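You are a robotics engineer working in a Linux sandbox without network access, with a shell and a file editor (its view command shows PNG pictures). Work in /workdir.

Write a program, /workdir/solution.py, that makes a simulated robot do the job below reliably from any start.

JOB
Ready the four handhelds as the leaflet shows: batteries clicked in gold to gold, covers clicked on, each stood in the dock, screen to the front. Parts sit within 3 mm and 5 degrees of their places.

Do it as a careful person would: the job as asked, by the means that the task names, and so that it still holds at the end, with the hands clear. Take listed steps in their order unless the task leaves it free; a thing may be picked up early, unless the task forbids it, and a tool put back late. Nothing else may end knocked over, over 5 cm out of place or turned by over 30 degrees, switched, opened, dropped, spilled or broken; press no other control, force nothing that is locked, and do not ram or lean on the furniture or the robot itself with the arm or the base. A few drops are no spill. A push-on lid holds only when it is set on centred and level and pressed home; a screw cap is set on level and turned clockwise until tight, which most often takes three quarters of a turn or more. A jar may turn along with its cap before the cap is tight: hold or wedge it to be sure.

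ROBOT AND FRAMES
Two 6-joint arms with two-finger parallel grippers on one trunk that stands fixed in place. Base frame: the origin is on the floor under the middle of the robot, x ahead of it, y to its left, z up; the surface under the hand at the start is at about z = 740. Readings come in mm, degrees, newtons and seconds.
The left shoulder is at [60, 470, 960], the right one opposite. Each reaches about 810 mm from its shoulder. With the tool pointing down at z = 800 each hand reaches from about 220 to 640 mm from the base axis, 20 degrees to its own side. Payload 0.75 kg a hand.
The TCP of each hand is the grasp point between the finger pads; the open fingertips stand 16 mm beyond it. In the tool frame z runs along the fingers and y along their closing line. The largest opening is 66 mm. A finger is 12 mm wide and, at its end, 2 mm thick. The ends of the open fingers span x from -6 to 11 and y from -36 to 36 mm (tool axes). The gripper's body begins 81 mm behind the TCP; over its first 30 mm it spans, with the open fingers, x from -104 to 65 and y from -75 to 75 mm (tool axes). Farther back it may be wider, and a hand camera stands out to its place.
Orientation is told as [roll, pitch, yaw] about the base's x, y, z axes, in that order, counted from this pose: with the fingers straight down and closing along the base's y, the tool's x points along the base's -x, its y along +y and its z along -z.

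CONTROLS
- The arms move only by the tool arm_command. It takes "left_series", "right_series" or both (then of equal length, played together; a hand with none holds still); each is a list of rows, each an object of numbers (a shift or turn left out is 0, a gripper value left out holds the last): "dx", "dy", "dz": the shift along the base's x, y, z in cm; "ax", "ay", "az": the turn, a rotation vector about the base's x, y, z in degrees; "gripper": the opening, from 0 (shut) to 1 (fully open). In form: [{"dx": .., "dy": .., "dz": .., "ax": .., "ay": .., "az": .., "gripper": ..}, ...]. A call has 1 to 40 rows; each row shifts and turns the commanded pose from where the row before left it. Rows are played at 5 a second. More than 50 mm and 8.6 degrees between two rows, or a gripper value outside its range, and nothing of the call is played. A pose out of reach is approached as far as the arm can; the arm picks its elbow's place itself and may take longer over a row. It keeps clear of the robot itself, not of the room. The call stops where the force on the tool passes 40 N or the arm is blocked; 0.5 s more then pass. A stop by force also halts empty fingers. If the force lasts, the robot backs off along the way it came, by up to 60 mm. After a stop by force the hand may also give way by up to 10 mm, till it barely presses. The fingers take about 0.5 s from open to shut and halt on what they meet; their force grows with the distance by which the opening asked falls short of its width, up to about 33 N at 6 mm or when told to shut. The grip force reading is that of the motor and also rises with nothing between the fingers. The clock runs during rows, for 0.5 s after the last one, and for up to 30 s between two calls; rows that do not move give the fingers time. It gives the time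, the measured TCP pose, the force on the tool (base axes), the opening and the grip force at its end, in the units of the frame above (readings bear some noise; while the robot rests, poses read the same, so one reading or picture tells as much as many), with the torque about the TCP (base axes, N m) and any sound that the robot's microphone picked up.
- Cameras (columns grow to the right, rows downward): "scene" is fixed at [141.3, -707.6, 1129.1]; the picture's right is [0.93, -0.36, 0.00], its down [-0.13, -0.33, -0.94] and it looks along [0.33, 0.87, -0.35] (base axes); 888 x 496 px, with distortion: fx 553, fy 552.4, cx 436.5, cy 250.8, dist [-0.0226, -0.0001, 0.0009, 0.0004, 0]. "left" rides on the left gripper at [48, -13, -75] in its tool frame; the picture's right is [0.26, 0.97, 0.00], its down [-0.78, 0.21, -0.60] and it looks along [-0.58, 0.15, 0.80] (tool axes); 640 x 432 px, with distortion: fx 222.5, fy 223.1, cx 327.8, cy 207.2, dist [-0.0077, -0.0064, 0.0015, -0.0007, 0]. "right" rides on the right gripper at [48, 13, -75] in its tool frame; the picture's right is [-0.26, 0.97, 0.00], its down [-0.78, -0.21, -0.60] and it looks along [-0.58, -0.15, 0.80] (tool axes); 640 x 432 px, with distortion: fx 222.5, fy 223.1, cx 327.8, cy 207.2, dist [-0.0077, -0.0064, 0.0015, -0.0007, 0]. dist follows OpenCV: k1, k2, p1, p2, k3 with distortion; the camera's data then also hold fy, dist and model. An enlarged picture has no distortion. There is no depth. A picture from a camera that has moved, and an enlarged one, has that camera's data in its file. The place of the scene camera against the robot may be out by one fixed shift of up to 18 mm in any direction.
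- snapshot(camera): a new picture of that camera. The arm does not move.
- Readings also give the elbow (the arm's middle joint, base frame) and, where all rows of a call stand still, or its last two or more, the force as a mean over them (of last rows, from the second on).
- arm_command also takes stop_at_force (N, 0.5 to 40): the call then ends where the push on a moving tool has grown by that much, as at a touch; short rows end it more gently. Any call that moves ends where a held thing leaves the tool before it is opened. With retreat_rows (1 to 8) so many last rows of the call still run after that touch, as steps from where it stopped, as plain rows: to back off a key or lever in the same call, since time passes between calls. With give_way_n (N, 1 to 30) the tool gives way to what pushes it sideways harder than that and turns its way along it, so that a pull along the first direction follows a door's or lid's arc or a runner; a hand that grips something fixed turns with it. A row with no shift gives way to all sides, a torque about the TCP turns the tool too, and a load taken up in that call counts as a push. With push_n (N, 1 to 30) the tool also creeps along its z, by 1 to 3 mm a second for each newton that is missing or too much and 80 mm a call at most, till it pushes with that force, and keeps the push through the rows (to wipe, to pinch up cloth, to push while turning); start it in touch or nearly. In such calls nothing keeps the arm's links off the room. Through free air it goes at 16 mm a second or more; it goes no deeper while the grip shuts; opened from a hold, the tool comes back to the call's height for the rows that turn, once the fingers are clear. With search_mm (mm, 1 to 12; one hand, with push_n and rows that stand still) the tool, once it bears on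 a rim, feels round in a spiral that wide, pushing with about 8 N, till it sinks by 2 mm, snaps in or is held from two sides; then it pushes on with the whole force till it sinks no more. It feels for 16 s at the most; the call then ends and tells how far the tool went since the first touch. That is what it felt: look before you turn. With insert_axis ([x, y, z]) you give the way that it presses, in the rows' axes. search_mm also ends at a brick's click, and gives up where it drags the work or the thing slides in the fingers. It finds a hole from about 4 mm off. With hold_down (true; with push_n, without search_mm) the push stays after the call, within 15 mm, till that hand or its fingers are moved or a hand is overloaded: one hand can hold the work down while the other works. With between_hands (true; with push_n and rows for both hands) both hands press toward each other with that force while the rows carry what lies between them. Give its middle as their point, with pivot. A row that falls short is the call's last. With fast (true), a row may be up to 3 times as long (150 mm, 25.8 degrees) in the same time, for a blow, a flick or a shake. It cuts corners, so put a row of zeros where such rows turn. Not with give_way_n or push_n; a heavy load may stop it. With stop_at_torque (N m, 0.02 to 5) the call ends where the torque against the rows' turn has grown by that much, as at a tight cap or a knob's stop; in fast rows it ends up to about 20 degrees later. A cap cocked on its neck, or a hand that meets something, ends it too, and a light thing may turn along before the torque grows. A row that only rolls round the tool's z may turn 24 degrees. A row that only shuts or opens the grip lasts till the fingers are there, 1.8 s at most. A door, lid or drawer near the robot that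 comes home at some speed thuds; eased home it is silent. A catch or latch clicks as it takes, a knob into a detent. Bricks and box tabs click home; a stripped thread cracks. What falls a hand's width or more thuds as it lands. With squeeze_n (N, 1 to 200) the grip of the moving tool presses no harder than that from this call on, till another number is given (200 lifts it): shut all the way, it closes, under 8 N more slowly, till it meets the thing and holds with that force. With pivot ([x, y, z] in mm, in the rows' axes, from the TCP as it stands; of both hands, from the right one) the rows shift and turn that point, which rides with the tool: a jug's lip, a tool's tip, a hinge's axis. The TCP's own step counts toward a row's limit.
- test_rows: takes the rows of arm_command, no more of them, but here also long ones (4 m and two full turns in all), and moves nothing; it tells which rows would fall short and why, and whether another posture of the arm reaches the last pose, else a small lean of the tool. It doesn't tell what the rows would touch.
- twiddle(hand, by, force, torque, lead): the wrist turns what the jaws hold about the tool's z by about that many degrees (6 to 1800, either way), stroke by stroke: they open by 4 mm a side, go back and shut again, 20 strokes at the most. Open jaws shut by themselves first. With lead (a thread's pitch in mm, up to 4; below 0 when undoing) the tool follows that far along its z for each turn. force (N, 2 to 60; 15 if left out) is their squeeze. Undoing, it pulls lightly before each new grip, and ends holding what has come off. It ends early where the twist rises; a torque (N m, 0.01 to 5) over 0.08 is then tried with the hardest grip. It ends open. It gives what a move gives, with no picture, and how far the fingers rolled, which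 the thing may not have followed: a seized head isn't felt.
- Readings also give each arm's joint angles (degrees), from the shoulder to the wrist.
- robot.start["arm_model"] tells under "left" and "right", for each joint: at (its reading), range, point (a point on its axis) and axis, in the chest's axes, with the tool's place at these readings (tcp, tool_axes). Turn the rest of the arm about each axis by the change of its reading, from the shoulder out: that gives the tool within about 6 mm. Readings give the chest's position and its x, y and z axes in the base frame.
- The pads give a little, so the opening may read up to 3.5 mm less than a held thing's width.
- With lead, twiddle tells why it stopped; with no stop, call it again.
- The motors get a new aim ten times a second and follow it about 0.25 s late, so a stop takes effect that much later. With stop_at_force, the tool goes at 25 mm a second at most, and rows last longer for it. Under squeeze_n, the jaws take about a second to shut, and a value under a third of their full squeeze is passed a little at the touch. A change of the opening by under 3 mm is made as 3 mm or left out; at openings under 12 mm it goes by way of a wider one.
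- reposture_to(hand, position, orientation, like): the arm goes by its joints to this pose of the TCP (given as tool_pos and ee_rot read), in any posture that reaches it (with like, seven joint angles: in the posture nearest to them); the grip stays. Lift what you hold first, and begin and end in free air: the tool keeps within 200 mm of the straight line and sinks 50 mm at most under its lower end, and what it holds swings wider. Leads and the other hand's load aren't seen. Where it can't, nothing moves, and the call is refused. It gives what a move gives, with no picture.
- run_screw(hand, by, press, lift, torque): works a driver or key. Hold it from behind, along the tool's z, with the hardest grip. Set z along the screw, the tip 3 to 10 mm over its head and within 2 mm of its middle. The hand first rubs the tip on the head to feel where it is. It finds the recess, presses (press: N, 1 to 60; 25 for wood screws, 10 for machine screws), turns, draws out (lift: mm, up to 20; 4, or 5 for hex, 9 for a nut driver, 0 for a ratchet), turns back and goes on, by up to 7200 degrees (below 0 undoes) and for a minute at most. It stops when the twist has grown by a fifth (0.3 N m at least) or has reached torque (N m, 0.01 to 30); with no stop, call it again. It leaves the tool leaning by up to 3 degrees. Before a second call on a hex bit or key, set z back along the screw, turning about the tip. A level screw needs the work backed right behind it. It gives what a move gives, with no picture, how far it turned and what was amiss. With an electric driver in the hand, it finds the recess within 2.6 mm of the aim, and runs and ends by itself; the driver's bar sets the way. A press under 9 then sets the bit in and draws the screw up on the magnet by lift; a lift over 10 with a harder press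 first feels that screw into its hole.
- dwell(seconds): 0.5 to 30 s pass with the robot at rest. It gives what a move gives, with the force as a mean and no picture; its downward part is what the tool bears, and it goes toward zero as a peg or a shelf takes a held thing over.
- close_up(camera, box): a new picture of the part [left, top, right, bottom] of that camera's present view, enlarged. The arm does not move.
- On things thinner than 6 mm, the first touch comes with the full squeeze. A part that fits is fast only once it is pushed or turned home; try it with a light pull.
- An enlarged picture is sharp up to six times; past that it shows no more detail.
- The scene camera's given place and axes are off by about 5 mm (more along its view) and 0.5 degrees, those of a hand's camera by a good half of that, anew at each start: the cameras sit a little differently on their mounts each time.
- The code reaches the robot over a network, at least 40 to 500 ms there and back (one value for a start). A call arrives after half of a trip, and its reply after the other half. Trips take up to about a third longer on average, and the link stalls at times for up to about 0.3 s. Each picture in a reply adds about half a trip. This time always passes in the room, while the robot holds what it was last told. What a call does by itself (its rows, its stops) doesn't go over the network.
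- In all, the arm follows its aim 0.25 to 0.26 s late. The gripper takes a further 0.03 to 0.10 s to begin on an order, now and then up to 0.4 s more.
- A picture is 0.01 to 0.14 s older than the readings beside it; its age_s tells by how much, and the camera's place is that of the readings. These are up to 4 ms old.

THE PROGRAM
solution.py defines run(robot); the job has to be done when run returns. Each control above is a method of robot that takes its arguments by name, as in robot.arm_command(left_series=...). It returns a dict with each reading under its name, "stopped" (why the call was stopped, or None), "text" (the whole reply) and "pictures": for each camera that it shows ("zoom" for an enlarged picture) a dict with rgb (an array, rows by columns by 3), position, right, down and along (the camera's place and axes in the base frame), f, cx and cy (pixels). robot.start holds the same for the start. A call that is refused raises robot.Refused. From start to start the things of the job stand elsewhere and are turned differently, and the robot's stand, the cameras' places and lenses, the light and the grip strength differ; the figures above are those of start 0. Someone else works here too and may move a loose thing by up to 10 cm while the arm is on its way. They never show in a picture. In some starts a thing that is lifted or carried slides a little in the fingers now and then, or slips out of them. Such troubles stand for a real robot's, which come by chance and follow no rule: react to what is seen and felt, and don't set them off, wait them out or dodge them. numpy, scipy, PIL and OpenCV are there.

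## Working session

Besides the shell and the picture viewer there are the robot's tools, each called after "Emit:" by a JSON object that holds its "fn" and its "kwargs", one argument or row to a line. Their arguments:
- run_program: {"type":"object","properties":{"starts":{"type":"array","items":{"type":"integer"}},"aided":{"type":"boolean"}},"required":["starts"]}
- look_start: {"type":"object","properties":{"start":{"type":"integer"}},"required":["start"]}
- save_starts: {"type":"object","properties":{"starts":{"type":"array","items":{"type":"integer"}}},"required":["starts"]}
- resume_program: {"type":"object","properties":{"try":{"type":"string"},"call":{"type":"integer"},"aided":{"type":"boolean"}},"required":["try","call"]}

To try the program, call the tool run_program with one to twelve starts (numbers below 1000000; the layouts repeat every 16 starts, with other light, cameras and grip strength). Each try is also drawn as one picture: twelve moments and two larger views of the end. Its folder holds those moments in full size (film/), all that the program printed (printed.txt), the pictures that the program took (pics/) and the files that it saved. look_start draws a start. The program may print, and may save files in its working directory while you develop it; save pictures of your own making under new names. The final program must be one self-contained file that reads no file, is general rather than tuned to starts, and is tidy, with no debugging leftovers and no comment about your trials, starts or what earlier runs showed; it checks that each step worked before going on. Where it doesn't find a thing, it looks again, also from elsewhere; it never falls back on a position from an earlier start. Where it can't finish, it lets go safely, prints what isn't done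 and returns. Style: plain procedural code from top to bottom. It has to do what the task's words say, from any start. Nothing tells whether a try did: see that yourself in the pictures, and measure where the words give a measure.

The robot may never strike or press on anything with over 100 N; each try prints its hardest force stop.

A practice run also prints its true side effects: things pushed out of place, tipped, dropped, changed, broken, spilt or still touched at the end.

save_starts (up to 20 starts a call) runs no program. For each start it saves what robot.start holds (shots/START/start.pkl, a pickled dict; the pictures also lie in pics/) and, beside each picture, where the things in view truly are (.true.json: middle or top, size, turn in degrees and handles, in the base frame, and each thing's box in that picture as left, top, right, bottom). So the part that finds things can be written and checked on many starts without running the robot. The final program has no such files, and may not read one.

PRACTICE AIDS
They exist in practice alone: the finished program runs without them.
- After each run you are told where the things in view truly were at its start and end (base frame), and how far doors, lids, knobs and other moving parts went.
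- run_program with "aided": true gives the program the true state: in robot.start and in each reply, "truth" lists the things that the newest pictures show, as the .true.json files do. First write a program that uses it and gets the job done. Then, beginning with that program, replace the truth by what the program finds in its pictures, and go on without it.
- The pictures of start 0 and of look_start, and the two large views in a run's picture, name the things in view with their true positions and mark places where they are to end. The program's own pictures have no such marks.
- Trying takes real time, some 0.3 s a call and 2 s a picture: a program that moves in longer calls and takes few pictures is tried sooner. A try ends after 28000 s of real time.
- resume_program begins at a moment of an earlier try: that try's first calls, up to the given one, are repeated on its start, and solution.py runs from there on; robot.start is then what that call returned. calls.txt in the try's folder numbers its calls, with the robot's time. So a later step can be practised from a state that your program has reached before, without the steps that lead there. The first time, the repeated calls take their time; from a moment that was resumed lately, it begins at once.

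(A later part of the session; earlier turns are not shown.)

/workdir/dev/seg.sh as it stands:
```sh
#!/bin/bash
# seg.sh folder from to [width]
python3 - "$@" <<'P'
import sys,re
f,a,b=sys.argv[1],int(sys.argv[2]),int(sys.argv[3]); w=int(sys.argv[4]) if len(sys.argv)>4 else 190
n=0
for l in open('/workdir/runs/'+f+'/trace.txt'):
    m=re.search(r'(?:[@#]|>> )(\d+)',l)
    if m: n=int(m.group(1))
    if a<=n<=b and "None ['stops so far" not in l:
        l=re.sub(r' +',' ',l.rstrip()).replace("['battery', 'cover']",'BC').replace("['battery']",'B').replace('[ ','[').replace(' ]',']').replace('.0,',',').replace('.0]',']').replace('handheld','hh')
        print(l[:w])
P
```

```bash
cd /workdir && cat src/5_plan.py
```

```text
# ---------------------------------------------------------------- planning grasps

HOVER = 45.0
TIP_DEPTH = {"battery": 1.5, "cover": -2.0, "handheld": -3.5}     # lowest fingertip, from the thing's middle


def opening_for(thing):
    return min(OPEN, SIZE[thing["kind"]][0] + 20)


def fingertips(lean, flip):
    """The tool with its fingertips on the origin, closing along x; a positive lean lifts the camera over them."""
    tool = frame(yaw=-90 if flip else 90) @ frame(pitch=lean) @ DOWN @ frame(-3, 0, -11)
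    return raised(tool, -apply(tool, finger_sections(0, 1)[0])[:, 2].min())


def grasp_on(kind, along, lean, flip):
    """The tool in the thing's frame, closing across its width."""
    return frame(0, along, TIP_DEPTH[kind]) @ fingertips(lean, flip)


def part_grasps(kind):
    """Grasps of a battery or cover, each with a cost for its lean and for being off the middle."""
    return [(grasp_on(kind, along, lean, flip), (lean / (13 if lean > 0 else 10)) ** 2 + abs(along) / 2)
            for along in (0, -12, 12) for lean in (0, -10, 10, -20, 20, -28, 30, -36) for flip in (False, True)]


# Grasps of a part that lies upside down, near the end at which the camera is.
TURNING = [(OVER @ end @ frame(0, 13, -2) @ fingertips(lean, True), (lean / 13) ** 2)
           for end in (frame(), HALF_TURN) for lean in (0, -10, 10, -20, 20, -28, 30)]


def strain(hand, tool, thing, *near, back=UP):
    """A cost for having the hand there, open around the thing or else shut: for joints near their limits and tight gaps."""
    room = min(spare(hand, tool), spare(hand, shifted(tool, back * HOVER)) + 3)
    if room < 6:
        return np.inf
    points = apply(tool, hand_points(opening_for(thing) if thing else 0))
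    fingers, body = points[:-len(BODY)], points[-len(BODY):]
    finger_gap, body_gap = clearance(fingers, obstacles(thing, *near)), clearance(body, obstacles(thing))
    if finger_gap < 2 or body_gap < 5:
        return np.inf
    return (max(0, 24 - room) ** 2 / 40 + max(0, 6 - finger_gap) + max(0, 20 - body_gap) / 3
            + max(0, 5 - clearance(body, leaflet_zone())) / 4)


def strains(thing, at, grasps, *near):
    """The strain of every grasp for either hand, with the thing at this pose."""
    return np.array([[strain(hand, at @ grasp, thing, *near) + cost / 2 for grasp, cost in grasps] for hand in SIDE])


def cheapest(costs, grasps):
    row, column = np.unravel_index(costs.argmin(), costs.shape)
    return costs[row, column], list(SIDE)[row], grasps[column][0]


def seats(kind):
    return [SEAT[kind], SEAT[kind] @ HALF_TURN] if kind == "cover" else [SEAT[kind]]


def rests(kind, handheld):
    """Where a part can lie crosswise on a handheld, to be taken up afresh."""
    top = [raised(SEAT[part], SIZE[part][2] / 2) for part in handheld["parts"]] or [frame(0, -48, 10)]
    return [raised(top[-1], SIZE[kind][2] / 2) @ frame(yaw=turn) for turn in (-90, 90)]


def needing(kind):
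    return [handheld for handheld in things("handheld") if handheld["parts"] == PARTS[:PARTS.index(kind)]]


def plan_part(kind):
    """The next move of a part, as hand, grasp, part, handheld and the place on it: its seat or a rest on the way."""
    grasps, parts, needy = part_grasps(kind), things(kind), needing(kind)
    takes = [strains(part, part["pose"], grasps, part["on"]) for part in parts]
    resting = [part for part in parts if part["on"]]
    puts = [[(strains(parts[0], handheld["pose"] @ seat, grasps, handheld, *resting), handheld, seat) for seat in seats(kind)]
            for handheld in needy]
    stops = [(strains(parts[0], handheld["pose"] @ rest, grasps, handheld), handheld, rest)
             for handheld in things("handheld") for rest in rests(kind, handheld)
             if not any(part["on"] is handheld for part in parts)]
    moves = {}
    for (i, part), j in product(enumerate(parts), range(len(needy))):
        options = []
        for put, handheld, seat in puts[j]:
            cost, hand, grasp = cheapest(takes[i] + put, grasps)
            options.append((cost, (hand, grasp, part, handheld, seat)))
            for stop, other, rest in stops:
                cost, hand, grasp = cheapest(takes[i] + stop, grasps)
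                cost += (0.5 * (stop + put).min() + 6 + 6 * (kind not in other["parts"]) + 50 * (other is handheld)
                         + 200 * bool(part["on"]))
                options.append((cost, (hand, grasp, part, other, rest)))
        moves[i, j] = min(options, key=lambda option: option[0])
    count = min(len(parts), len(needy))
    pairs = min((list(zip(some, others)) for some in permutations(range(len(parts)), count)
                 for others in combinations(range(len(needy)), count)),
                key=lambda pairs: sum(min(moves[pair][0], 1000) for pair in pairs))
    return best_of((moves[i, j][0] - 100 * bool(parts[i]["on"]), moves[i, j][1]) for i, j in pairs)


def is_free(thing, at, margin):
    return gap_between(box_points(at, SIZE[thing["kind"]], 15), obstacles(thing)) > margin


def touches(kind):
    """Ways to set the shut fingertips on either face of a part, each with a cost."""
    return [(face @ frame(x, y, SIZE[kind][2] / 2, yaw=turn) @ fingertips(lean, False),
             (lean / 20) ** 2 + np.hypot(x, y) / 4)
            for face in (frame(), OVER) for x, y in ((0, 0), (0, 16), (0, -16), (9, 0), (-9, 0))
            for turn in range(0, 360, 30) for lean in (0, -20, 20, 36)]


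def drags(part):
    """Ways to slide the part over free table with shut fingertips: the cost, where it ends, and how it is done."""
    for hand in SIDE:
        cost, touch = min(((strain(hand, raised(part["pose"] @ tool, 6), None) + cost, tool)
                           for tool, cost in touches(part["kind"])), key=lambda option: option[0])
        for length, turn in product((50, 80, 120), range(0, 360, 30)):
            shift = rot([0, 0, turn * DEG]) @ [length, 0, 0]
            end = shifted(part["pose"], shift)
            total = cost + strain(hand, end @ touch, None, part) + length / 20
            if np.isfinite(total) and inset(end) > 10 and all(
                    is_free(part, shifted(part["pose"], shift * share), 20 * share - 5) for share in (0.25, 0.5, 0.75, 1)):
                yield total, flat(part, end), (hand, part, touch, shift)


def best_of(options):
    cost, choice = min(options, key=lambda option: option[0], default=(np.inf, None))
    return choice if np.isfinite(cost) else None


def plan_drag(kind):
    """How a part that cannot be grasped can be slid to where it can."""
    grasps = part_grasps(kind) + TURNING
    stuck = [part for part in things(kind) if np.isinf(strains(part, part["pose"], grasps, part["on"]).min())]
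    return best_of((cost + strains(part, end, grasps).min(), way) for part in stuck for cost, end, way in drags(part))


def free_spots(thing, near):
    """Poses on the table that leave room around the thing, with its present face up; the nearest come first."""
    now = flat(thing, near)
    places = [frame(x, y, now[2, 3]) for x in range(270, 671, 25) for y in range(-650, 651, 25)]
    places = [place for place in places if inset(place) > SIZE[thing["kind"]][1] / 3] + [pose(np.eye(3), now[:3, 3])]
    for place, turn in sorted(product(places, range(-180, 180, 30)),
                              key=lambda spot: distance(spot[0], now) + abs(spot[1]) / 2):
        at = place @ frame(yaw=turn) @ pose(now[:3, :3], [0, 0, 0])
        if is_free(thing, at, 22):
            yield at


def handheld_grasps(alongs, leans, flips, skews):
    """Grasps of a handheld from its back and from its screen, each with a cost."""
    return [(face @ frame(z=-abs(skew) / 4, pitch=skew) @ grasp_on("handheld", along, lean, flip),
             (lean / 14) ** 2 + abs(along - alongs[0]) / 5)
            for face, along, lean, flip, skew in product((frame(), OVER), alongs, leans, flips, skews)]


def face_of(grasp):
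    """1 for a grasp from the back, -1 for one from the screen."""
    return -np.sign(grasp[2, 2])


def is_skew(grasp):
    """A skew grasp takes two opposite edges. It reaches a far slot, but holds the handheld only while that is upright."""
    return abs(grasp[2, 1]) > 0.1


LIFTING = handheld_grasps((0, -15), (0, -12, 12, -24, 24, 34), (False, True), (0,))
DOCKING = handheld_grasps((48,), (0, -10, -20, -30), (True,), (0, 13, -13))     # near the upper end, camera above it
NOT_SKEW = np.array([np.inf if is_skew(grasp) else 0 for grasp, _ in DOCKING])
INSERTION = 62.0

# Where the left hand may give a thing to the right one: x, y, z, turn, tilt and roll.
MEETINGS = list(product((330, 390, 440), (0, -50, 50), (915, 960), (0, -15, 15), (0, 15, 30), (0, -45, 45)))
SKEW_MEETINGS = list(product((330, 290), (0, 50, 100), (960, 1000), (-55, -70), (15, 0), (0,)))


def slot_strains(handheld, slot):
    """The strain of every docking grasp for either hand in the slot; skew ones count only where no other will do."""
    at = slot_pose(slot)
    costs = np.array([[strain(hand, at @ grasp, handheld, back=at[:3, 1] * INSERTION / HOVER) + cost / 2
                       if spare(hand, at @ grasp @ frame(z=-HOVER)) > 3 else np.inf
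                       for grasp, cost in DOCKING] for hand in SIDE])
    return costs + NOT_SKEW if np.isfinite(costs + NOT_SKEW).any() else costs


def stays_upright(hand, grasp, start, end):
    way = np.linspace(solve(hand, start @ grasp), solve(hand, end @ grasp), 6)
    return all((tool_at(hand, q) @ inv(grasp))[2, 1] > np.cos(36 * DEG) for q in way)


def plan_meeting(giver, given, taken, thing, slot=None):
    """Where a thing can pass from one grasp to another, upright between the hands, maybe on its way to a slot."""
    s, taker, options = SIDE[giver], OTHER[giver], []
    for x, y, z, turn, tilt, roll in SKEW_MEETINGS if is_skew(taken) else MEETINGS:
        at = frame(x, s * y, z, yaw=s * turn) @ frame(roll=90 + s * tilt) @ frame(pitch=180 * (s * face_of(given) > 0))
        at = at @ frame(yaw=roll + 180 * (taken[1, 0] < 0))
        tools = [(hand, at @ grasp @ frame(z=-gap)) for hand, grasp in ((giver, given), (taker, taken)) for gap in (0, 70)]
        room = min(spare(hand, tool) for hand, tool in tools)
        detour = z - 915 + abs(roll) + abs(y) / 2 + abs(turn) + 2 * max(0, 70 - inset(at))
        options.append((max(0, 26 - room) + detour / 25, room, at, tools))
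    for _, room, at, tools in sorted(options, key=lambda option: option[0]):
        if (room > 10 and all(clearance(apply(tool, hand_points(OPEN)), obstacles(thing)) > 22 for _, tool in tools)
                and (not is_skew(taken) or stays_upright(taker, taken, at, raised(slot_pose(slot), INSERTION)))):
            return at
    return None


def plan_turn(kind):
    """How a part that lies upside down can pass to the other hand: hand, grasp, the other hand's grasp and part."""
    options = [(cost, hand, grasp, part) for part in things(kind)
               for hand, costs in zip(SIDE, strains(part, part["pose"], TURNING, part["on"]))
               for cost, (grasp, _) in zip(costs, TURNING) if np.isfinite(cost)]
    for _, hand, grasp, part in sorted(options, key=lambda option: option[0]):
        taken = frame(yaw=180 * (grasp[1, 0] < 0)) @ frame(0, -11, -2) @ fingertips(-10, True)
        if plan_meeting(hand, grasp, taken, part) is not None:
            return hand, grasp, taken, part
    return None


def ways_to_dock(handheld, at, puts):
    """From this pose to each slot: the cost, the hand and grasp that pick up and, if another, the grasp that docks."""
    direct, lifts, ways = strains(handheld, at, DOCKING, handheld["on"]), strains(handheld, at, LIFTING, handheld["on"]), []
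    underside = np.array([0 if face_of(grasp) * at[2, 2] < 0 else np.inf for grasp, _ in DOCKING])
    for slot, put in puts.items():
        ways.append((*cheapest(direct + put + NOT_SKEW, DOCKING), None, handheld, slot))
        for hand, lift, take in zip(SIDE, lifts, put[::-1] + underside):
            cost = lift.min() + take.min() + 5
            move = hand, LIFTING[lift.argmin()][0], DOCKING[take.argmin()][0], handheld, slot
            if np.isfinite(cost) and not (is_skew(move[2]) and plan_meeting(*move) is None):
                ways.append((cost, *move))
    return ways


def undocked():
    return [handheld for handheld in things("handheld") if handheld["parts"] == PARTS and handheld["slot"] is None]


def plan_for_slots(puts):
    """The best move toward one of these slots: straight there, or to a spot in the middle if that is hard."""
    ways = [way for handheld in undocked() for way in ways_to_dock(handheld, handheld["pose"], puts)]
    if min(way[0] for way in ways) > 30:
        middle = min((frame(x) for x in range(330, 500, 20)), key=lambda at: max(0, 70 - inset(at)))[:3, 3]
        for handheld in undocked():
            lifts = strains(handheld, handheld["pose"], LIFTING, handheld["on"])
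            for spot in islice(free_spots(handheld, pose(handheld["pose"][:3, :3], middle)), 0, 600, 7):
                cost, hand, grasp = cheapest(lifts + strains(handheld, spot, LIFTING), LIFTING)
                if cost < 30:
                    cost += min(way[0] for way in ways_to_dock(handheld, spot, puts)) + 15
                    ways.append((cost, hand, grasp, None, handheld, spot))
    return best_of((way[0], way[1:]) for way in ways)


def plan_handheld():
    """The next move of a handheld: hand, grasp, the other hand's grasp, handheld, and a slot or a spot on the way.

    Far slots come first, while there are still handhelds to choose from.
    """
    taken = [handheld["slot"] for handheld in docked()]
    puts = {slot: slot_strains(undocked()[0], slot) for slot in range(len(SLOTS)) if slot not in taken}
    far = {slot: put for slot, put in puts.items() if np.isinf(put + NOT_SKEW).all()}
    return far and plan_for_slots(far) or plan_for_slots(puts)
```

```bash
cd /workdir && cat src/6_steps.py; cat dev/wrap_drop.py; cat dev/harness.py
```

```text
# ---------------------------------------------------------------- handling things

ON_TABLE = spread_of(5, 5, 3, 0.7, 0.7, 4)
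ON_TOP = spread_of(5, 5, 4, 3, 3, 4)
STANDING = spread_of(7, 7, 3, 0.6, 0.6, 1.5)       # for the dock, which is taken to be level
NEARLY = spread_of(2, 2, 1.5, 0.5, 0.5, 1.5)
IN_FINGERS = spread_of(1.5, 3, 2.5, 5, 2, 2)
FROM_AFAR = spread_of(7, 7, 7, 2.5, 2.5, 2.5)      # for a thing that was last seen in another posture of the arms
RIM = {"battery": 5.0, "cover": 9.0}               # how far above its seat a part rests that has missed it
DOCK_BIAS = 1.1                                    # the dock's dark edges make it look so much nearer than it is
AIMS = [(0, 0), (0, 0), (0.7, 0.7), (-0.7, -0.7), (0.7, -0.7), (-0.7, 0.7), (0, 0)]


def search(view, thing, spread):
    guess = flat(thing, thing["pose"]) if thing["kind"] == "dock" else thing["pose"]
    return max((locate(view, thing, guess, spread, scope) for scope in (1, 0.5, 1.6)), key=lambda fit: fit["merit"])


def see(view, thing, spread):
    """Corrects the thing's pose from the view; tells whether it was found.

    A fit far from the expected pose has to be a clear one. The dock's dark back and a thing between the fingers
    show fewer of their edges.
    """
    fit = search(view, thing, spread)
    if not fit["good"]:
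        wide = search(view, thing, 2.5 * spread)
        needed = 0.38 if thing["kind"] == "dock" else 0.5 if any(arm["held"] is thing for arm in ARMS.values()) else 1
        if wide["good"] and wide["share"] > 0.8 and wide["count"] > fit["count"]:
            fit = wide
        elif fit["count"] < 50 or fit["share"] < needed:
            return False
    thing["pose"] = fit["pose"]
    for hand, arm in ARMS.items():
        if arm["held"] is thing:
            arm["grasp"] = inv(thing["pose"]) @ tool_now(hand)
    return True


def inspect(robot, hand, thing=None, spread=None):
    """Looks at what the hand holds and at another thing, and corrects their poses."""
    sought = [pair for pair in ((ARMS[hand]["held"], IN_FINGERS), (thing, spread)) if pair[0]]
    view = look_at(robot, hand, *[boxes_of(thing)[0] for thing, _ in sought])
    for thing, spread in sought:
        if not see(view, thing, spread):
            raise Mishap(f"the {thing['kind']} is not where it was")


def close_in(robot, hand, goal, back, gap):
    if not approach(robot, hand, goal, back, gap, stride=5):
        raise Mishap(f"something is in the way of the {hand} hand")


def holds(hand, thing):
    return abs(ARMS[hand]["width"] - SIZE[thing["kind"]][0] + 1) < 4


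def close_on(robot, hand, thing):
    set_grip(robot, hand, 0)
    if not holds(hand, thing):
        set_grip(robot, hand, opening_for(thing))
        raise Mishap(f"the {hand} hand did not get hold of the {thing['kind']}")
    ARMS[hand].update(held=thing, grasp=inv(thing["pose"]) @ tool_now(hand))


def pick(robot, hand, thing, grasp):
    park(robot, OTHER[hand])
    set_grip(robot, hand, opening_for(thing))
    travel(robot, hand, raised(thing["pose"] @ grasp, HOVER))
    for spread, gap in ((ON_TOP if thing["on"] else ON_TABLE, 22), (NEARLY, 0)):
        inspect(robot, hand, thing, spread)
        close_in(robot, hand, thing["pose"] @ grasp, UP, gap)
    close_on(robot, hand, thing)
    thing.update(on=None, origin=thing["pose"])
    back_off(robot, hand, UP * 35)
    inspect(robot, hand)


def let_go(robot, hand, back):
    """Eases the push, opens and draws back."""
    arm = ARMS[hand]
    back_off(robot, hand, np.zeros(3))
    thing, arm["held"] = arm["held"], None
    set_grip(robot, hand, opening_for(thing))
    back_off(robot, hand, back * HOVER)


def lower(robot, hand, at):
    """Lowers what the hand holds until it rests; tells whether that is at this pose."""
    ARMS[hand]["clicked"] = False
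    goal = at @ ARMS[hand]["grasp"]
    if approach(robot, hand, goal, UP, 2):
        press(robot, hand, UP, 6)
    return offset_from(hand, goal, UP)[0] < 8


def set_down(robot, hand, spots):
    """Lays what the hand holds on the first of the spots that it reaches and finds empty, or else right below."""
    arm = ARMS[hand]
    thing = arm["held"]
    for spot in islice((spot for spot in spots if strain(hand, raised(spot @ arm["grasp"], 4), thing) < 12), 4):
        travel(robot, hand, raised(spot @ arm["grasp"], HOVER))
        if lower(robot, hand, spot):
            break
        back_off(robot, hand, UP * HOVER)
    else:
        lower(robot, hand, raised(thing["pose"], -clearance(apply(tool_now(hand), moving_points(hand)), obstacles(thing))))
    let_go(robot, hand, UP)
    thing["pose"] = flat(thing, thing["pose"])


def drag(robot, hand, part, touch, shift):
    """Presses the shut fingertips on the part and slides it over the table."""
    park(robot, OTHER[hand])
    set_grip(robot, hand, OPEN)
    travel(robot, hand, raised(part["pose"] @ touch, HOVER))
    inspect(robot, hand, part, ON_TABLE)
    ARMS[hand]["clicked"] = False
    set_grip(robot, hand, 0)
    approach(robot, hand, part["pose"] @ touch, UP, 2)
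    press(robot, hand, UP, 7)
    slide(robot, hand, shift)
    part.update(pose=flat(part, shifted(part["pose"], shift)), on=None)
    back_off(robot, hand, UP * HOVER)
    set_grip(robot, hand, OPEN)
    inspect(robot, hand, part, ON_TABLE * 2)


def bring(robot, hand, handheld, place, gap):
    """Brings the held part over a place on the handheld, to within the gap; gives the tool's pose at the place."""
    for spread, left in ((ON_TABLE, 10), (NEARLY, 0)):
        inspect(robot, hand, handheld, spread)
        goal = handheld["pose"] @ place @ ARMS[hand]["grasp"]
        if spare(hand, goal) < 1:
            raise Mishap(f"the {hand} hand cannot reach the handheld")
        approach(robot, hand, goal, UP, gap + left, stride=6)
    return goal


def fit_part(robot, hand, part, handheld, seat):
    """Lowers the part into its seat, anew if it lands on the rim, and presses it until it clicks.

    A part that is in but does not click is left there, to be taken up with a better hold.
    """
    arm, kind = ARMS[hand], part["kind"]
    arm["clicked"] = False
    for x, y in AIMS:
        goal = bring(robot, hand, handheld, seat @ frame(x, y), RIM[kind] + 2)
        press(robot, hand, UP, 9)
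        if arm["clicked"] or offset_from(hand, goal, UP)[0] < RIM[kind] / 2:
            break
        back_off(robot, hand, np.zeros(3))
        back_off(robot, hand, UP * 32)
    else:
        raise Mishap(f"the {kind} does not go into its seat")
    try:
        press(robot, hand, UP, 32)
    finally:
        part["on"] = handheld
        if arm["clicked"]:
            forget(part)
            handheld["parts"].append(kind)
        let_go(robot, hand, UP)
    inspect(robot, hand, handheld, ON_TABLE)


def move_part(robot, hand, grasp, part, handheld, place):
    """Takes a part to its seat in the handheld, or to a rest on it."""
    pick(robot, hand, part, grasp)
    travel(robot, hand, raised(handheld["pose"] @ place @ ARMS[hand]["grasp"], 42))
    if any(angle(place, seat) < 1 for seat in seats(part["kind"])):
        fit_part(robot, hand, part, handheld, place)
    else:
        bring(robot, hand, handheld, place, 3)
        lower(robot, hand, handheld["pose"] @ place)
        part["on"] = handheld
        let_go(robot, hand, UP)


def hand_over(robot, giver, grasp, slot=None):
    """The other hand takes the held thing by this grasp."""
    taker, thing = OTHER[giver], ARMS[giver]["held"]
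    meeting = plan_meeting(giver, ARMS[giver]["grasp"], grasp, thing, slot)
    if meeting is None:
        raise Mishap("the hands cannot meet")
    travel(robot, giver, meeting @ ARMS[giver]["grasp"])
    set_grip(robot, taker, OPEN)
    travel(robot, taker, thing["pose"] @ grasp @ frame(z=-68))
    for spread, gap in ((FROM_AFAR, 36), (NEARLY, 0)):
        inspect(robot, taker, thing, spread)
        goal = thing["pose"] @ grasp
        close_in(robot, taker, goal, -goal[:3, 2], gap)
    close_on(robot, taker, thing)
    let_go(robot, giver, -tool_now(giver)[:3, 2])
    park(robot, giver)
    inspect(robot, taker)


def turn_over(robot, hand, grasp, other_grasp, part):
    """Passes a part that lies upside down to the other hand, which lays it down the right way up."""
    pick(robot, hand, part, grasp)
    hand_over(robot, hand, other_grasp)
    set_down(robot, OTHER[hand], free_spots(part, frame(420, -200 * SIDE[hand])))
    survey(robot)


def stands_at(handheld, place, height=0.0):
    """Whether the handheld is at this place of the dock, or up to so much above it."""
    place = things("dock")[0]["pose"] @ place
    above = np.clip(apply(inv(place), handheld["pose"][:3, 3])[1], 0, height)
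    return distance(handheld["pose"], place @ frame(0, above)) < 5 and angle(handheld["pose"], place) < 6


def dock(robot, hand, slot):
    """Slides the held handheld down a cup and lets it lean on the rear wall."""
    arm, handheld, base = ARMS[hand], ARMS[hand]["held"], things("dock")[0]
    place = SLOTS[slot] @ frame(0, -74, 0.7 - DOCK_BIAS * face_of(arm["grasp"]), roll=-2.5) @ frame(0, 74)
    up = slot_pose(slot)[:3, 1]
    travel(robot, hand, shifted(base["pose"] @ place @ arm["grasp"], up * (INSERTION + 10)))
    arm["clicked"] = False
    for _ in range(4):
        for gap in (46, 2):
            inspect(robot, hand, base, STANDING)
            goal = base["pose"] @ place @ arm["grasp"]
            approach(robot, hand, goal, up, gap, stride=8)
        press(robot, hand, up, 6)
        if 2.5 < offset_from(hand, goal, up)[0] < 15:
            press(robot, hand, up, 14)
        inspect(robot, hand, base, STANDING)
        if stands_at(handheld, place, 4):
            break
        back_off(robot, hand, up * (INSERTION + 5 - offset_from(hand, goal, up)[0]))
    else:
        raise Mishap("the handheld does not go into the dock")
    handheld.update(slot=slot, on=base)
    let_go(robot, hand, -tool_now(hand)[:3, 2])
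    handheld["pose"] = slot_pose(slot) @ LEAN
    view = look_at(robot, hand, boxes_of(handheld)[0], boxes_of(base)[1 + slot])
    if not (see(view, base, STANDING) and see(view, handheld, AS_LEFT) and stands_at(handheld, SLOTS[slot] @ LEAN)):
        raise Mishap("the handheld does not stand properly in the dock")
    handheld["on"] = None


def move_handheld(robot, hand, grasp, other_grasp, handheld, target):
    """Takes a handheld into a slot of the dock, or to a spot from which it can be docked."""
    pick(robot, hand, handheld, grasp)
    if other_grasp is not None:
        hand_over(robot, hand, other_grasp, target)
        hand = OTHER[hand]
    if isinstance(target, int):
        dock(robot, hand, target)
    else:
        set_down(robot, hand, [target])


# ---------------------------------------------------------------- the job

ROUNDS = 16     # how often the table is looked over at the most
MOVES = 30      # how many moves are made at the most before it is looked over again


def withdraw(robot):
    """Gets both hands clear, and lays down what they still hold."""
    for hand, arm in sorted(ARMS.items(), key=lambda item: bool(item[1]["held"])):
        if arm["held"]:
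            set_grip(robot, hand, 0)
        if arm["held"] and not holds(hand, arm["held"]):
            arm["held"] = None
        thing = arm["held"]
        if not thing:
            if clearance(apply(tool_now(hand), moving_points(hand)), obstacles()) < 25:
                back_off(robot, hand, -tool_now(hand)[:3, 2] * HOVER)
            park(robot, hand)
            continue
        if clearance(apply(tool_now(hand), moving_points(hand)), obstacles(thing)) < 15:
            back_off(robot, hand, (thing["pose"][:3, 1] if thing["pose"][2, 1] > 0.8 else UP) * HOVER)
        face = pose(thing["origin"][:3, :3], thing["origin"][:3, 3])
        set_down(robot, hand, free_spots(thing, face if face[2, 2] * face_of(arm["grasp"]) > 0 else face @ OVER))


def next_move():
    """The step that brings the job on, with its arguments: batteries come first, then covers, then the dock."""
    plans = [(step, plan, [kind]) for kind in PARTS if things(kind) and needing(kind)
             for step, plan in ((move_part, plan_part), (turn_over, plan_turn), (drag, plan_drag))]
    if undocked() and things("dock"):
        plans.append((move_handheld, plan_handheld, []))
    for step, plan, subject in plans:
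        arguments = plan(*subject)
        if arguments:
            return step, arguments
    return None, None


def work(robot):
    """Goes on with the job for as long as a move can be found; tells whether any was made."""
    for count in range(MOVES):
        step, arguments = next_move()
        if not step:
            return count > 0
        step(robot, *arguments)
    return True


def report():
    """Prints what is not done."""
    for kind in PARTS:
        fitted = sum(kind in handheld["parts"] for handheld in things("handheld"))
        if fitted < COUNT[kind]:
            print(f"Not done: {COUNT[kind] - fitted} of the handhelds have no {kind} clicked in.")
    standing = sum(not handheld["on"] for handheld in docked())
    if standing < COUNT["handheld"]:
        print(f"Not done: {COUNT['handheld'] - standing} of the handhelds do not stand in the dock.")


def run(robot):
    start_arms(robot.start)
    for _ in range(ROUNDS):
        try:
            if THINGS:
                withdraw(robot)
            survey(robot)
            if not work(robot):
                break
        except (Mishap, robot.Refused) as mishap:
            print(f"Looking the table over again: {mishap}.")
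    try:
        withdraw(robot)
    except (Mishap, robot.Refused) as mishap:
        print(f"The hands are not clear: {mishap}.")
    report()
import sys; sys.path.insert(0,'/workdir/dev')
from harness import *
import harness as H
P={'battery':PB,'cover':PC,'handheld':PH}; MOST=NMOST
def run(robot):
    robot=Logged(robot); trace(robot); M.ROUNDS=40
    rng=np.random.default_rng(int(abs(robot.start['left_tool_pos'][0]*1000+robot.start['right_tool_pos'][1]*77))+SEED)
    travel0=M.travel; pick0=M.pick; fresh=[False]; drops=[0]
    def pick(*a): pick0(*a); fresh[0]=True
    def travel(robot,hand,goal):
        arm=M.ARMS[hand]; first=fresh[0] and arm['held']; fresh[0]=False
        if not(first and drops[0]<MOST and rng.random()<P[arm['held']['kind']]): return travel0(robot,hand,goal)
        aims=[arm['aim']]+[np.clip(M.aim_for(hand,q),M.JOINT_MIN,M.JOINT_MAX) for q in M.route(hand,goal)]
        rows=[row for a,b in zip(aims,aims[1:]) for row in M.rows_between(hand,a,b,45)]
        k=int(rng.integers(1,min(len(rows),17)+1))-1; rows=rows[:k+2]; rows[k]['gripper']=min(1,(arm['width']+12)/66)
        drops[0]+=1; kind=arm['held']['kind']; M.play(robot,hand,rows); M.set_grip(robot,hand,0)
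        say('DROP',kind,'row',k,'at',M.tool_now(hand)[:3,3])
        for h in M.ARMS: M.ARMS[h].update(adrift=True)
        arm['aim']=M.aim_for(hand,arm['q'])
        raise M.Mishap('dropped '+kind)
    M.travel=travel; M.pick=pick
    try: M.run(robot); print('docked',len(M.docked()),'calls',robot.n,'drops',drops[0],'mishaps',[m for m in H.MISHAPS if 'dropped' not in m])
    except Exception: say(traceback.format_exc()); print('failed',robot.n)
    finally: finish(robot)
"""development harness: logs calls, checkpoints state"""
import sys,pickle,copy,time,os,traceback
sys.path.insert(0,'/workdir/dev')
import numpy as np, cv2
import main as M
np.set_printoptions(precision=1,suppress=True,linewidth=220)
class Logged:
    def __init__(s,robot,n=0):
        s.robot=robot; s.start=robot.start; s.Refused=robot.Refused; s.log=[('start',{},strip(robot.start))]; s.n=n; s.truth=robot.start.get('truth'); s.last=robot.start; s.truths=[]
    def __getattr__(s,name):
        def call(**kw):
            r=getattr(s.robot,name)(**kw); s.n+=1; s.log.append((name,kw,dict(strip(r),aims={h:a.get('aim') for h,a in M.ARMS.items()})))
            if r.get('truth'): s.truth=r['truth']; s.truths.append((s.n,s.truth))
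            if 'left_tool_pos' in r: s.last=r
            extra=[l for l in r['text'].split('\n') if not l.startswith(('stops so far','stopped in','time','left_','right_','chest','left joints','right joints'))]
            if name!='close_up' and (extra or r.get('stopped')): print('   >>',s.n,r.get('stopped'),extra)
            return r
        return call
    def save(s): pickle.dump(s.log,open('log.pkl','wb'))
def strip(r):
    r=dict(r); r['pictures']={k:{a:b for a,b in p.items() if a!='rgb'} for k,p in (r.get('pictures') or {}).items()}; return r
def load(folder):
    import glob
    log=pickle.load(open(folder+'/log.pkl','rb'))
    files=sorted(glob.glob(folder+'/pics/*_zoom.png'),key=lambda f:int(os.path.basename(f).split('_')[0])); k=len(files)-sum(x[0]=='close_up' for x in log)
    for name,kw,r in log:
        if name=='close_up': r['pictures']['zoom']['file']=files[k]; k+=1
    return log
def with_rgb(p): return dict(p,rgb=cv2.imread(p['file'])[...,::-1])
def draw(view,thing,at,img,col=(0,255,0),boxes=None,scale=1):
    model,own=M.model_of(thing,M.apply(M.inv(at),view["camera"][:3,3])[2]<0)
    i,p,o=M.facing_edges(view,model,at,(boxes or [])+[(at@a,s) for a,s in own]); px=M.project(view,p)
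    for (u,v),f in zip(px,M.lookup(view['free'],px)):
        if f: cv2.circle(img,(int(((u+.5)*scale-.5)*8),int(((v+.5)*scale-.5)*8)),8,col,-1,cv2.LINE_AA,3)
def rpy(T):
    from scipy.spatial.transform import Rotation
    return Rotation.from_matrix(T[:3,:3]).as_euler('xyz',degrees=True)
def show(T): return '%s %s'%(T[:3,3],rpy(T))

# ---- tracing
OUT=None; ROBOT=None; FITS=[]
def say(*a):
    import builtins; builtins.print(*a,file=OUT,flush=True)
    if str(a[0]).startswith('Looking'): MISHAPS.append('%d:%s'%(ROBOT.n,a[0][30:]))
MISHAPS=[]
def true_of(thing):
    NAME={'handheld':'handheld','battery':'battery','cover':'battery cover','dock':'charging dock'}
    c=[x for n,tr in ROBOT.truths[::-1][:14] for x in tr if x['name']==NAME[thing['kind']] and np.linalg.norm(np.array(x['centre'])-thing['pose'][:3,3])<40][:1]
    if not c: return ''
    c=min(c,key=lambda x:np.linalg.norm(np.array(x['centre'])-thing['pose'][:3,3])); return 'true %s yaw %s tilt %s'%(c['centre'],c['yaw'],c['tilt'])
def trace(robot):
    global OUT,ROBOT
    OUT=open('trace.txt','w'); ROBOT=robot; M.print=say; globals()['print']=say
    see0=M.see; look0=M.look
    def look(robot,hand,box):
        v=look0(robot,hand,box); v['n']=sum(x[0]=='close_up' for x in robot.log)-1; v['call']=robot.n; return v
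    M.look=look
    def see(view,thing,spread,*a,**k):
        g=thing['pose']; last=[]; loc0=M.locate
        snap=copy.deepcopy((M.ARMS,M.THINGS,thing))
        def loc(*a,**k): f=loc0(*a,**k); last.append(f); return f
        M.locate=loc
        try: ok=see0(view,thing,spread,*a,**k)
        finally: M.locate=loc0
        last=[max(last[i:i+3],key=lambda f:(f['merit'],f['count'])) for i in range(0,len(last),3)]
        d=M.inv(g)@last[-1]['pose']
        say('  see #%d'%view['call'],thing['kind'],thing['parts'],' '.join('%d/%.2f'%(f['count'],f['share']) for f in last),'moved',show(d),'at',show(thing['pose']),true_of(thing))
        FITS.append(dict(view={k:v for k,v in view.items() if k not in('image','free','sightings')},snap=snap,spread=spread,pose=last[-1]['pose'],ok=ok)); return ok
    M.see=see
    app0=M.approach
    def app(robot,hand,goal,back,gaps,*a,**k):
        r=app0(robot,hand,goal,back,gaps,*a,**k); say('  approach @%d'%robot.n,gaps,r,M.difference(M.tool_now(hand),M.shifted(goal,back*gaps))/np.repeat([1,M.DEG],3),'F',M.ARMS[hand]['force']); LAST[0]=goal; return r
    M.approach=app
    LAST=[np.eye(4)]; press0=M.press
    def press(robot,hand,back,force):
        press0(robot,hand,back,force); say('  press @%d'%robot.n,force,M.tool_now(hand)[:3,3]-LAST[0][:3,3],'F',M.ARMS[hand]['force'],M.ARMS[hand]['clicked'])
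    M.press=press
    find0=M.find_things
    def find(*a):
        t0=time.process_time(); find0(*a); say('found in %.0fs'%(time.process_time()-t0),[M.lacking(k) for k in M.COUNT])
        for t in M.THINGS: say('   ',t['kind'],t['parts'],t['slot'],bool(t['on']),show(t['pose']),true_of(t))
    M.find_things=find
    st0=M.stands_at
    def st(h,place,*a):
        r=st0(h,place,*a); say('  stands',r,show(M.inv(M.things('dock')[0]['pose']@place)@h['pose'])); return r
    M.stands_at=st
    for name in ('move_part','move_handheld','pick','fit_part','drag','turn_over','hand_over','dock','withdraw','survey','set_down'):
        if hasattr(M,name): wrap(name)
def wrap(name):
    f=getattr(M,name)
    def g(robot,*a,**k):
        say('%s @%d t=%.0f'%(name,robot.n,robot.last['time']),*[x if isinstance(x,str) else x['kind']+str(x['pose'][:3,3]) if isinstance(x,dict) else show(x) if np.shape(x)==(4,4) else '' for x in a])
        if name in('move_part','move_handheld','withdraw','drag','turn_over','survey'): pickle.dump((M.ARMS,M.THINGS),open('state%d.pkl'%robot.n,'wb')); pickle.dump(M.GROUND,open('ground.pkl','wb'))
        return f(robot,*a,**k)
    setattr(M,name,g)
def restore(robot,folder,n):
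    A,T=pickle.load(open('/workdir/%s/state%d.pkl'%(folder,n),'rb')); M.ARMS.update(A); M.THINGS[:]=T; robot.n=n; ground(folder)
    if 'left_tool_pos' not in robot.last: robot.last=dict(robot.last,time=0)
def ground(folder):
    f='/workdir/%s/ground.pkl'%folder
    if os.path.exists(f): M.GROUND[:]=pickle.load(open(f,'rb'))
    else: M.GROUND[:]=[p[:2] for t in pickle.load(open('/workdir/%s/state34.pkl'%folder,'rb'))[1] for p in M.box_points(*M.boxes_of(t)[0],1000)]
def finish(robot):
    robot.save(); pickle.dump(FITS,open('fits.pkl','wb'))
def restore_fit(robot,folder,call):
    F=[f for f in pickle.load(open('/workdir/runs/%s/fits.pkl'%folder,'rb')) if f['view']['call']==call][-1]
    A,T,thing=F['snap']; M.ARMS.update(A); M.THINGS[:]=T; thing['pose']=F['pose']; robot.n=call
    if 'left_tool_pos' not in robot.last: robot.last=dict(robot.last,time=0)
```

```bash
cd /workdir && for s in 193 195 198 200 203 208; do echo "=== $s"; ls runs/041_start$s | grep -v state | tr '\n' ' '; echo; grep -n -E "DROP|Looking|Not done|docked|^found" runs/041_start$s/trace.txt | cut -c1-140 | head -40; done
```

```text
=== 193
calls.txt film film.png fits.pkl ground.pkl log.pkl pics printed.txt solution.py trace.txt 
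2:found in 24s [0, 0, 0, 0]
84:DROP battery row 3 at [331.  247.3 817.5]
85:Looking the table over again: dropped battery.
88:found in 36s [0, 0, 0, 0]
106:DROP battery row 1 at [332.9 233.6 817.7]
107:Looking the table over again: dropped battery.
110:found in 35s [0, 0, 0, 0]
129:Looking the table over again: the left hand was stopped: stopped in row 11 (left hand): the held thing left the tool; the commanded pose
132:found in 48s [0, 0, 0, 0]
150:DROP battery row 11 at [ 314.1 -118.   816.7]
151:Looking the table over again: dropped battery.
154:found in 71s [0, 0, 1, 0]
164:found in 110s [0, 0, 0, 0]
182:DROP cover row 6 at [298.8 -63.1 824. ]
183:Looking the table over again: dropped cover.
186:found in 52s [0, 0, 0, 0]
204:DROP cover row 2 at [ 263.7 -165.4  816.3]
205:Looking the table over again: dropped cover.
208:found in 37s [0, 0, 0, 0]
363:DROP battery row 14 at [255.4   9.8 937.9]
364:Looking the table over again: dropped battery.
367:found in 42s [0, 0, 1, 0]
374:found in 86s [0, 0, 0, 0]
385:Looking the table over again: the battery is not where it was.
388:found in 43s [0, 0, 1, 0]
395:found in 68s [0, 0, 0, 0]
406:Looking the table over again: the battery is not where it was.
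409:found in 45s [0, 0, 1, 0]
416:found in 78s [0, 0, 0, 0]
427:Looking the table over again: the battery is not where it was.
430:found in 41s [0, 0, 1, 0]
437:found in 100s [0, 0, 1, 0]
449:Looking the table over again: the handheld is not where it was.
452:found in 43s [0, 0, 1, 0]
459:found in 87s [0, 0, 0, 0]
470:Looking the table over again: the battery is not where it was.
473:found in 43s [0, 0, 1, 0]
480:found in 72s [0, 0, 0, 0]
491:Looking the table over again: the battery is not where it was.
494:found in 45s [0, 0, 1, 0]
=== 195
calls.txt film film.png fits.pkl ground.pkl log.pkl pics printed.txt solution.py trace.txt 
2:found in 23s [0, 0, 0, 0]
24:DROP battery row 8 at [544.7 321.2 844.4]
25:Looking the table over again: dropped battery.
28:found in 35s [0, 0, 0, 0]
49:DROP battery row 14 at [431.8 100.3 821.3]
50:Looking the table over again: dropped battery.
53:found in 35s [0, 0, 0, 0]
92:DROP battery row 0 at [346.2 480.8 808.1]
93:Looking the table over again: dropped battery.
96:found in 36s [0, 0, 0, 0]
116:DROP battery row 4 at [368.5 429.8 813.7]
117:Looking the table over again: dropped battery.
120:found in 36s [0, 0, 0, 0]
140:DROP battery row 14 at [358.6 228.9 820.3]
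141:Looking the table over again: dropped battery.
144:found in 41s [0, 0, 0, 0]
197:DROP battery row 7 at [362.5 -83.6 812.1]
198:Looking the table over again: dropped battery.
201:found in 51s [0, 0, 0, 0]
312:DROP cover row 5 at [ 316.9 -230.2  824.6]
313:Looking the table over again: dropped cover.
316:found in 37s [0, 0, 0, 0]
492:found in 5s [0, 0, 0, 0]
=== 198
calls.txt film film.png fits.pkl ground.pkl log.pkl pics printed.txt solution.py trace.txt 
2:found in 24s [0, 0, 0, 0]
23:Looking the table over again: the left hand was stopped: stopped in row 3 (left hand): the held thing left the tool; the commanded pose i
26:found in 31s [0, 0, 0, 0]
47:DROP battery row 7 at [420.6 230.1 818.3]
48:Looking the table over again: dropped battery.
51:found in 32s [0, 0, 0, 0]
86:Looking the table over again: the battery is not where it was.
89:found in 33s [0, 0, 0, 0]
142:DROP battery row 10 at [326.4  -4.9 813.7]
143:Looking the table over again: dropped battery.
146:found in 48s [0, 0, 0, 0]
161:Looking the table over again: the battery is not where it was.
164:found in 46s [0, 0, 0, 0]
183:DROP battery row 3 at [305.1 240.9 818.9]
184:Looking the table over again: dropped battery.
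187:found in 35s [0, 0, 0, 0]
206:Looking the table over again: the battery is not where it was.
210:found in 38s [0, 0, 0, 0]
265:DROP cover row 6 at [ 376.2 -125.9  820.9]
266:Looking the table over again: dropped cover.
269:found in 39s [0, 0, 0, 0]
286:DROP cover row 3 at [ 340.4 -268.9  809.7]
287:Looking the table over again: dropped cover.
290:found in 40s [0, 0, 0, 0]
307:DROP cover row 3 at [ 312.9 -169.1  817.5]
308:Looking the table over again: dropped cover.
311:found in 38s [0, 0, 0, 0]
328:DROP cover row 9 at [ 370.7 -156.   826.1]
329:Looking the table over again: dropped cover.
332:found in 50s [0, 0, 0, 1]
341:found in 101s [0, 0, 0, 0]
354:Looking the table over again: the cover is not where it was.
357:found in 66s [0, 0, 0, 1]
366:found in 107s [0, 0, 0, 0]
452:found in 47s [0, 0, 0, 2]
459:found in 128s [0, 0, 0, 1]
468:Not done: 1 of the handhelds have no battery clicked in.
469:Not done: 2 of the handhelds have no cover clicked in.
470:Not done: 3 of the handhelds do not stand in the dock.
=== 200
calls.txt film film.png fits.pkl ground.pkl log.pkl pics printed.txt solution.py trace.txt 
2:found in 24s [0, 0, 0, 0]
23:DROP battery row 8 at [424.6 331.1 814.8]
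24:Looking the table over again: dropped battery.
27:found in 30s [0, 0, 0, 0]
66:DROP battery row 7 at [309.7 231.8 821.6]
67:Looking the table over again: dropped battery.
70:found in 35s [0, 0, 0, 0]
90:DROP battery row 8 at [379.4 300.4 811.4]
91:Looking the table over again: dropped battery.
94:found in 35s [0, 0, 0, 0]
114:DROP battery row 3 at [367.9 286.8 808.9]
115:Looking the table over again: dropped battery.
118:found in 35s [0, 0, 0, 0]
157:DROP battery row 6 at [249.6 176.9 842.2]
158:Looking the table over again: dropped battery.
161:found in 34s [0, 0, 0, 0]
184:Looking the table over again: the battery is not where it was.
190:found in 35s [0, 0, 0, 0]
210:DROP battery row 2 at [266.2 269.  870.7]
211:Looking the table over again: dropped battery.
214:found in 30s [0, 0, 0, 0]
243:found in 31s [0, 0, 0, 0]
289:Looking the table over again: the battery is not where it was.
295:found in 30s [0, 0, 0, 0]
315:Looking the table over again: the battery is not where it was.
321:found in 28s [0, 0, 0, 0]
345:Looking the table over again: the battery is not where it was.
351:found in 30s [0, 0, 0, 0]
379:found in 31s [0, 0, 0, 0]
412:DROP battery row 6 at [ 291.6 -105.   816. ]
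413:Looking the table over again: dropped battery.
416:found in 30s [0, 0, 0, 0]
574:found in 32s [0, 0, 0, 0]
583:Not done: 1 of the handhelds have no battery clicked in.
584:Not done: 1 of the handhelds have no cover clicked in.
585:Not done: 2 of the handhelds do not stand in the dock.
=== 203
calls.txt film film.png fits.pkl ground.pkl log.pkl pics printed.txt solution.py trace.txt 
2:found in 22s [0, 0, 0, 0]
23:DROP battery row 2 at [373.9 271.8 819.7]
24:Looking the table over again: dropped battery.
27:found in 33s [0, 0, 0, 0]
48:DROP battery row 3 at [370.9 232.7 816. ]
49:Looking the table over again: dropped battery.
52:found in 33s [0, 0, 0, 0]
73:DROP battery row 3 at [347.1 158.6 822.3]
74:Looking the table over again: dropped battery.
77:found in 32s [0, 0, 0, 0]
134:DROP battery row 6 at [422.9 119.2 817.7]
135:Looking the table over again: dropped battery.
138:found in 34s [0, 0, 0, 0]
157:DROP battery row 9 at [454.  155.7 826.8]
158:Looking the table over again: dropped battery.
161:found in 37s [0, 0, 0, 0]
180:DROP battery row 5 at [390.5  45.5 824.6]
181:Looking the table over again: dropped battery.
184:found in 37s [0, 0, 0, 0]
213:found in 36s [0, 0, 0, 0]
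273:DROP cover row 9 at [326.8 -98.2 828.5]
274:Looking the table over again: dropped cover.
277:found in 34s [0, 0, 0, 0]
421:Looking the table over again: the battery is not where it was.
427:found in 29s [0, 0, 0, 0]
492:Looking the table over again: the battery does not go into its seat.
497:found in 19s [0, 0, 0, 0]
532:found in 16s [0, 0, 0, 0]
539:Not done: 1 of the handhelds do not stand in the dock.
=== 208
calls.txt film film.png fits.pkl ground.pkl log.pkl pics printed.txt solution.py trace.txt 
2:found in 23s [0, 0, 0, 0]
66:DROP battery row 14 at [508.3 128.9 874.6]
67:Looking the table over again: dropped battery.
70:found in 54s [0, 0, 0, 0]
96:Looking the table over again: the battery is not where it was.
102:found in 54s [0, 0, 0, 0]
117:Looking the table over again: the battery is not where it was.
120:found in 56s [0, 0, 0, 0]
135:Looking the table over again: the battery is not where it was.
138:found in 55s [0, 0, 0, 0]
153:Looking the table over again: the battery is not where it was.
156:found in 55s [0, 0, 0, 0]
171:Looking the table over again: the battery is not where it was.
174:found in 54s [0, 0, 0, 0]
189:Looking the table over again: the battery is not where it was.
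192:found in 61s [0, 0, 0, 0]
207:Looking the table over again: the battery is not where it was.
210:found in 52s [0, 0, 0, 0]
225:Looking the table over again: the battery is not where it was.
228:found in 52s [0, 0, 0, 0]
243:Looking the table over again: the battery is not where it was.
246:found in 53s [0, 0, 0, 0]
261:Looking the table over again: the battery is not where it was.
264:found in 70s [0, 0, 1, 0]
275:found in 94s [0, 0, 0, 0]
290:Looking the table over again: the battery is not where it was.
293:found in 76s [0, 0, 0, 0]
308:Looking the table over again: the battery is not where it was.
311:found in 70s [0, 0, 0, 0]
326:Looking the table over again: the battery is not where it was.
329:found in 52s [0, 0, 0, 0]
344:Looking the table over again: the battery is not where it was.
347:found in 65s [0, 0, 0, 0]
362:Looking the table over again: the battery is not where it was.
365:found in 77s [0, 0, 1, 0]
376:found in 98s [0, 0, 0, 0]
391:Looking the table over again: the battery is not where it was.
394:found in 52s [0, 0, 0, 0]
412:Looking the table over again: the left hand did not get hold of the battery.
415:found in 57s [0, 0, 0, 0]
```

```bash
cd /workdir && dev/seg.sh 041_start208 50 175 200 | head -120
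```

```text
 see #53 battery [] 116/0.95 moved [-1.4 -1.1 0.4] [0.1 0.4 0.1] at [406. 400.1 747.4] [0.1 0.4 -84.6] true [402, 398, 747] yaw -84.0 tilt 0
 approach @60 22 True [0.1 0. 0. 0.1 -0.1 -0.] F [2.7 -0.1 2.4]
 see #62 battery [] 116/0.95 moved [0. -0. -0.6] [0.1 0. -0.1] at [406. 400.1 746.9] [0.2 0.4 -84.7] true [402, 398, 747] yaw -84.0 tilt 0
 approach @68 0 True [0.1 0. 0.1 -0. -0.3 -0.] F [2.1 -0.8 2.9]
 see #72 battery [] 104/0.95 moved [-0.9 -0.4 -0.3] [-0. 0.6 0.] at [400.3 401.4 776.7] [-0.9 1.2 -84.8] true [396, 399, 777] yaw -85.0 tilt 1
fit_part @73 t=137 left battery[375. 190.9 804.6] hh[369.2 188.5 750.] [0. 6. 12.] [0. 0. 0.]
 see #75 battery [] 84/0.78 moved [0.2 -0.3 0.2] [-0.2 -0.7 0.2] at [375. 190.4 805.1] [-0.1 -0.7 -98.1] true [372, 190, 805] yaw -98.0 tilt 1
 see #75 hh [] 92/0.96 moved [-1.3 -1.1 0.5] [-0.2 -0.1 0.1] at [368.3 189.9 750.5] [-0.2 -0.1 -98.3] true [365, 189, 750] yaw -98.0 tilt 0
 approach @82 17.0 True [-1.4 -0.1 -1.3 0.2 0.4 0.1] F [-1.6 -0.1 1.4]
 see #84 battery [] 83/0.78 moved [0.2 -1.2 2.] [-2. -0.5 -0.2] at [371.5 189.2 780.1] [-2.7 -0.4 -98.4] true [370, 189, 778] yaw -98.0 tilt 1
 see #84 hh [] 78/1.00 moved [0.2 0.1 -0.2] [-0.1 0. -0.1] at [368.3 189.7 750.3] [-0.3 -0.1 -98.5] true [365, 189, 750] yaw -98.0 tilt 0
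 approach @88 7.0 True [0.5 0.7 -1.1 0. 0.1 0.2] F [1.4 -0.5 2.9]
 press @91 9 [0.9 -0.2 2.7] F [-1.7 0.3 10.2] False
 see #95 battery [] 92/0.86 moved [-0.2 1. -1.5] [1.9 0.6 -0.] at [373. 192.3 789.1] [1.2 1. -98.] true [370, 192, 789] yaw -98.0 tilt 2
 see #95 hh [] 97/0.99 moved [-1. 1.4 -0.1] [-0. -0. 0.3] at [369.9 190.5 750.2] [-0.4 -0.1 -98.2] true [367, 190, 750] yaw -98.0 tilt 0
 approach @100 17.0 True [0.3 -0.1 0.3 0.2 0.1 0.1] F [-3.7 2.5 1.2]
 see #102 battery [] 88/0.82 moved [0.1 0.1 -0.1] [0.1 -0.3 0.1] at [376.3 189.5 779.3] [-0.4 -0.2 -97.9] true [373, 189, 779] yaw -98.0 tilt 0
 see #102 hh [] 76/0.97 moved [-0.2 0.1 0.2] [-0. 0. 0.1] at [370. 190.7 750.4] [-0.4 -0.1 -98.] true [367, 190, 750] yaw -98.0 tilt 0
 approach @106 7.0 True [-1.2 -0. -1.3 -0. 0.3 0.1] F [-1.7 0.6 1.1]
 press @110 9 [-1. 0. 1.] F [-2.4 1.3 10.8] False
 >> 114 None ['heard: snap']
 press @114 32 [-1.3 0.5 -0.5] F [-1.5 1.9 19.1] True
 see #119 hh B 230/0.92 moved [-0.1 -1.1 -0.4] [0.1 0.6 -0.3] at [368.9 191. 749.9] [-0.2 0.5 -98.4] true [366, 190, 750] yaw -98.0 tilt 0
move_part @119 t=183 left [0. 3. 16.] [-180. 0. -90.] battery[361.7 624.7 747.] hh[393.7 276.7 750.] [0. 6. 12.] [0. 0. 0.]
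pick @119 t=183 left battery[361.7 624.7 747.] [0. 3. 16.] [-180. 0. -90.]
 see #123 battery [] 115/0.94 moved [1.1 -0.5 1.1] [0.1 0.3 -0.5] at [360.8 625.3 748.1] [0.1 0.3 167.7] true [356, 622, 747] yaw 168.0 tilt 0
 approach @129 22 True [-2.1 -0.8 -0.7 -0.3 0.5 -0.] F [-2.5 -0.5 2.8]
 see #131 battery [] 115/0.94 moved [0.6 0.2 -0.4] [-0. 0.1 0.1] at [360.2 625.3 747.7] [0.1 0.4 167.8] true [356, 622, 747] yaw 168.0 tilt 0
 approach @137 0 True [-0.4 -0.7 -0.6 -0.1 0.1 -0.2] F [1. -0.2 3.2]
 see #141 battery [] 101/0.93 moved [0.3 0.4 -1.1] [0.5 0.7 -0.2] at [356.1 622.8 776.4] [1.2 0.3 167.6] true [352, 620, 777] yaw 168.0 tilt 1
fit_part @142 t=217 left battery[399. 280.8 806.1] hh[393.7 276.7 750.] [0. 6. 12.] [0. 0. 0.]
 see #144 battery [] 79/0.74 moved [0.3 -0.3 0.5] [-0.1 -0.3 0.2] at [399.1 280. 806.9] [-0.1 -0.4 -90.2] true [395, 279, 806] yaw -90.0 tilt 1
 see #144 hh [] 84/0.88 moved [-0.9 -0.6 1.1] [-0.2 -0.1 0.2] at [393.1 277.7 751.1] [-0.2 -0.1 -90.1] true [389, 276, 750] yaw -90.0 tilt 0
 approach @151 17.0 True [-0.1 -1.1 -0. -0.2 0.2 0.] F [0.3 -0.5 1.6]
 see #153 battery [] 90/0.84 moved [-0.1 -0.2 0.1] [-0.4 -0.5 -0.3] at [398.5 276.6 779.8] [-0.9 -0.9 -90.4] true [395, 275, 780] yaw -90.0 tilt 1
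 see #153 hh [] 89/0.98 moved [0.1 -0.3 -0.6] [-0.1 -0. -0.1] at [392.7 277.6 750.5] [-0.4 -0.1 -90.2] true [389, 276, 750] yaw -90.0 tilt 0
 approach @156 7.0 True [-0.5 0.6 0.9 -0. 0.1 -0.1] F [1.3 0.3 1.9]
 >> 161 None ['heard: snap']
 press @161 9 [0. 0.5 -0.5] F [0.9 -0.4 9.1] True
 press @161 32 [0. 0.5 -0.5] F [0.9 -0.4 9.1] True
 see #166 hh B 236/0.95 moved [-0.4 0.3 -0.1] [0.2 0.6 -0.3] at [393.1 278. 750.4] [-0.1 0.5 -90.4] true [389, 277, 750] yaw -90.0 tilt 0
move_part @166 t=241 left [0. -4.9 16.1] [180. -10. 90.] battery[575.5 602.4 747.] hh[354.3 -27.5 750.] [0. 6. 12.] [0. 0. 0.]
pick @166 t=241 left battery[575.5 602.4 747.] [0. -4.9 16.1] [180. -10. 90.]
 see #170 battery [] 117/0.96 moved [-3.1 0.5 1.1] [0.3 -0.1 -1.] at [572.3 602.5 748.1] [0.3 -0.1 6.8] true [568, 600, 747] yaw 7.0 tilt 0
```

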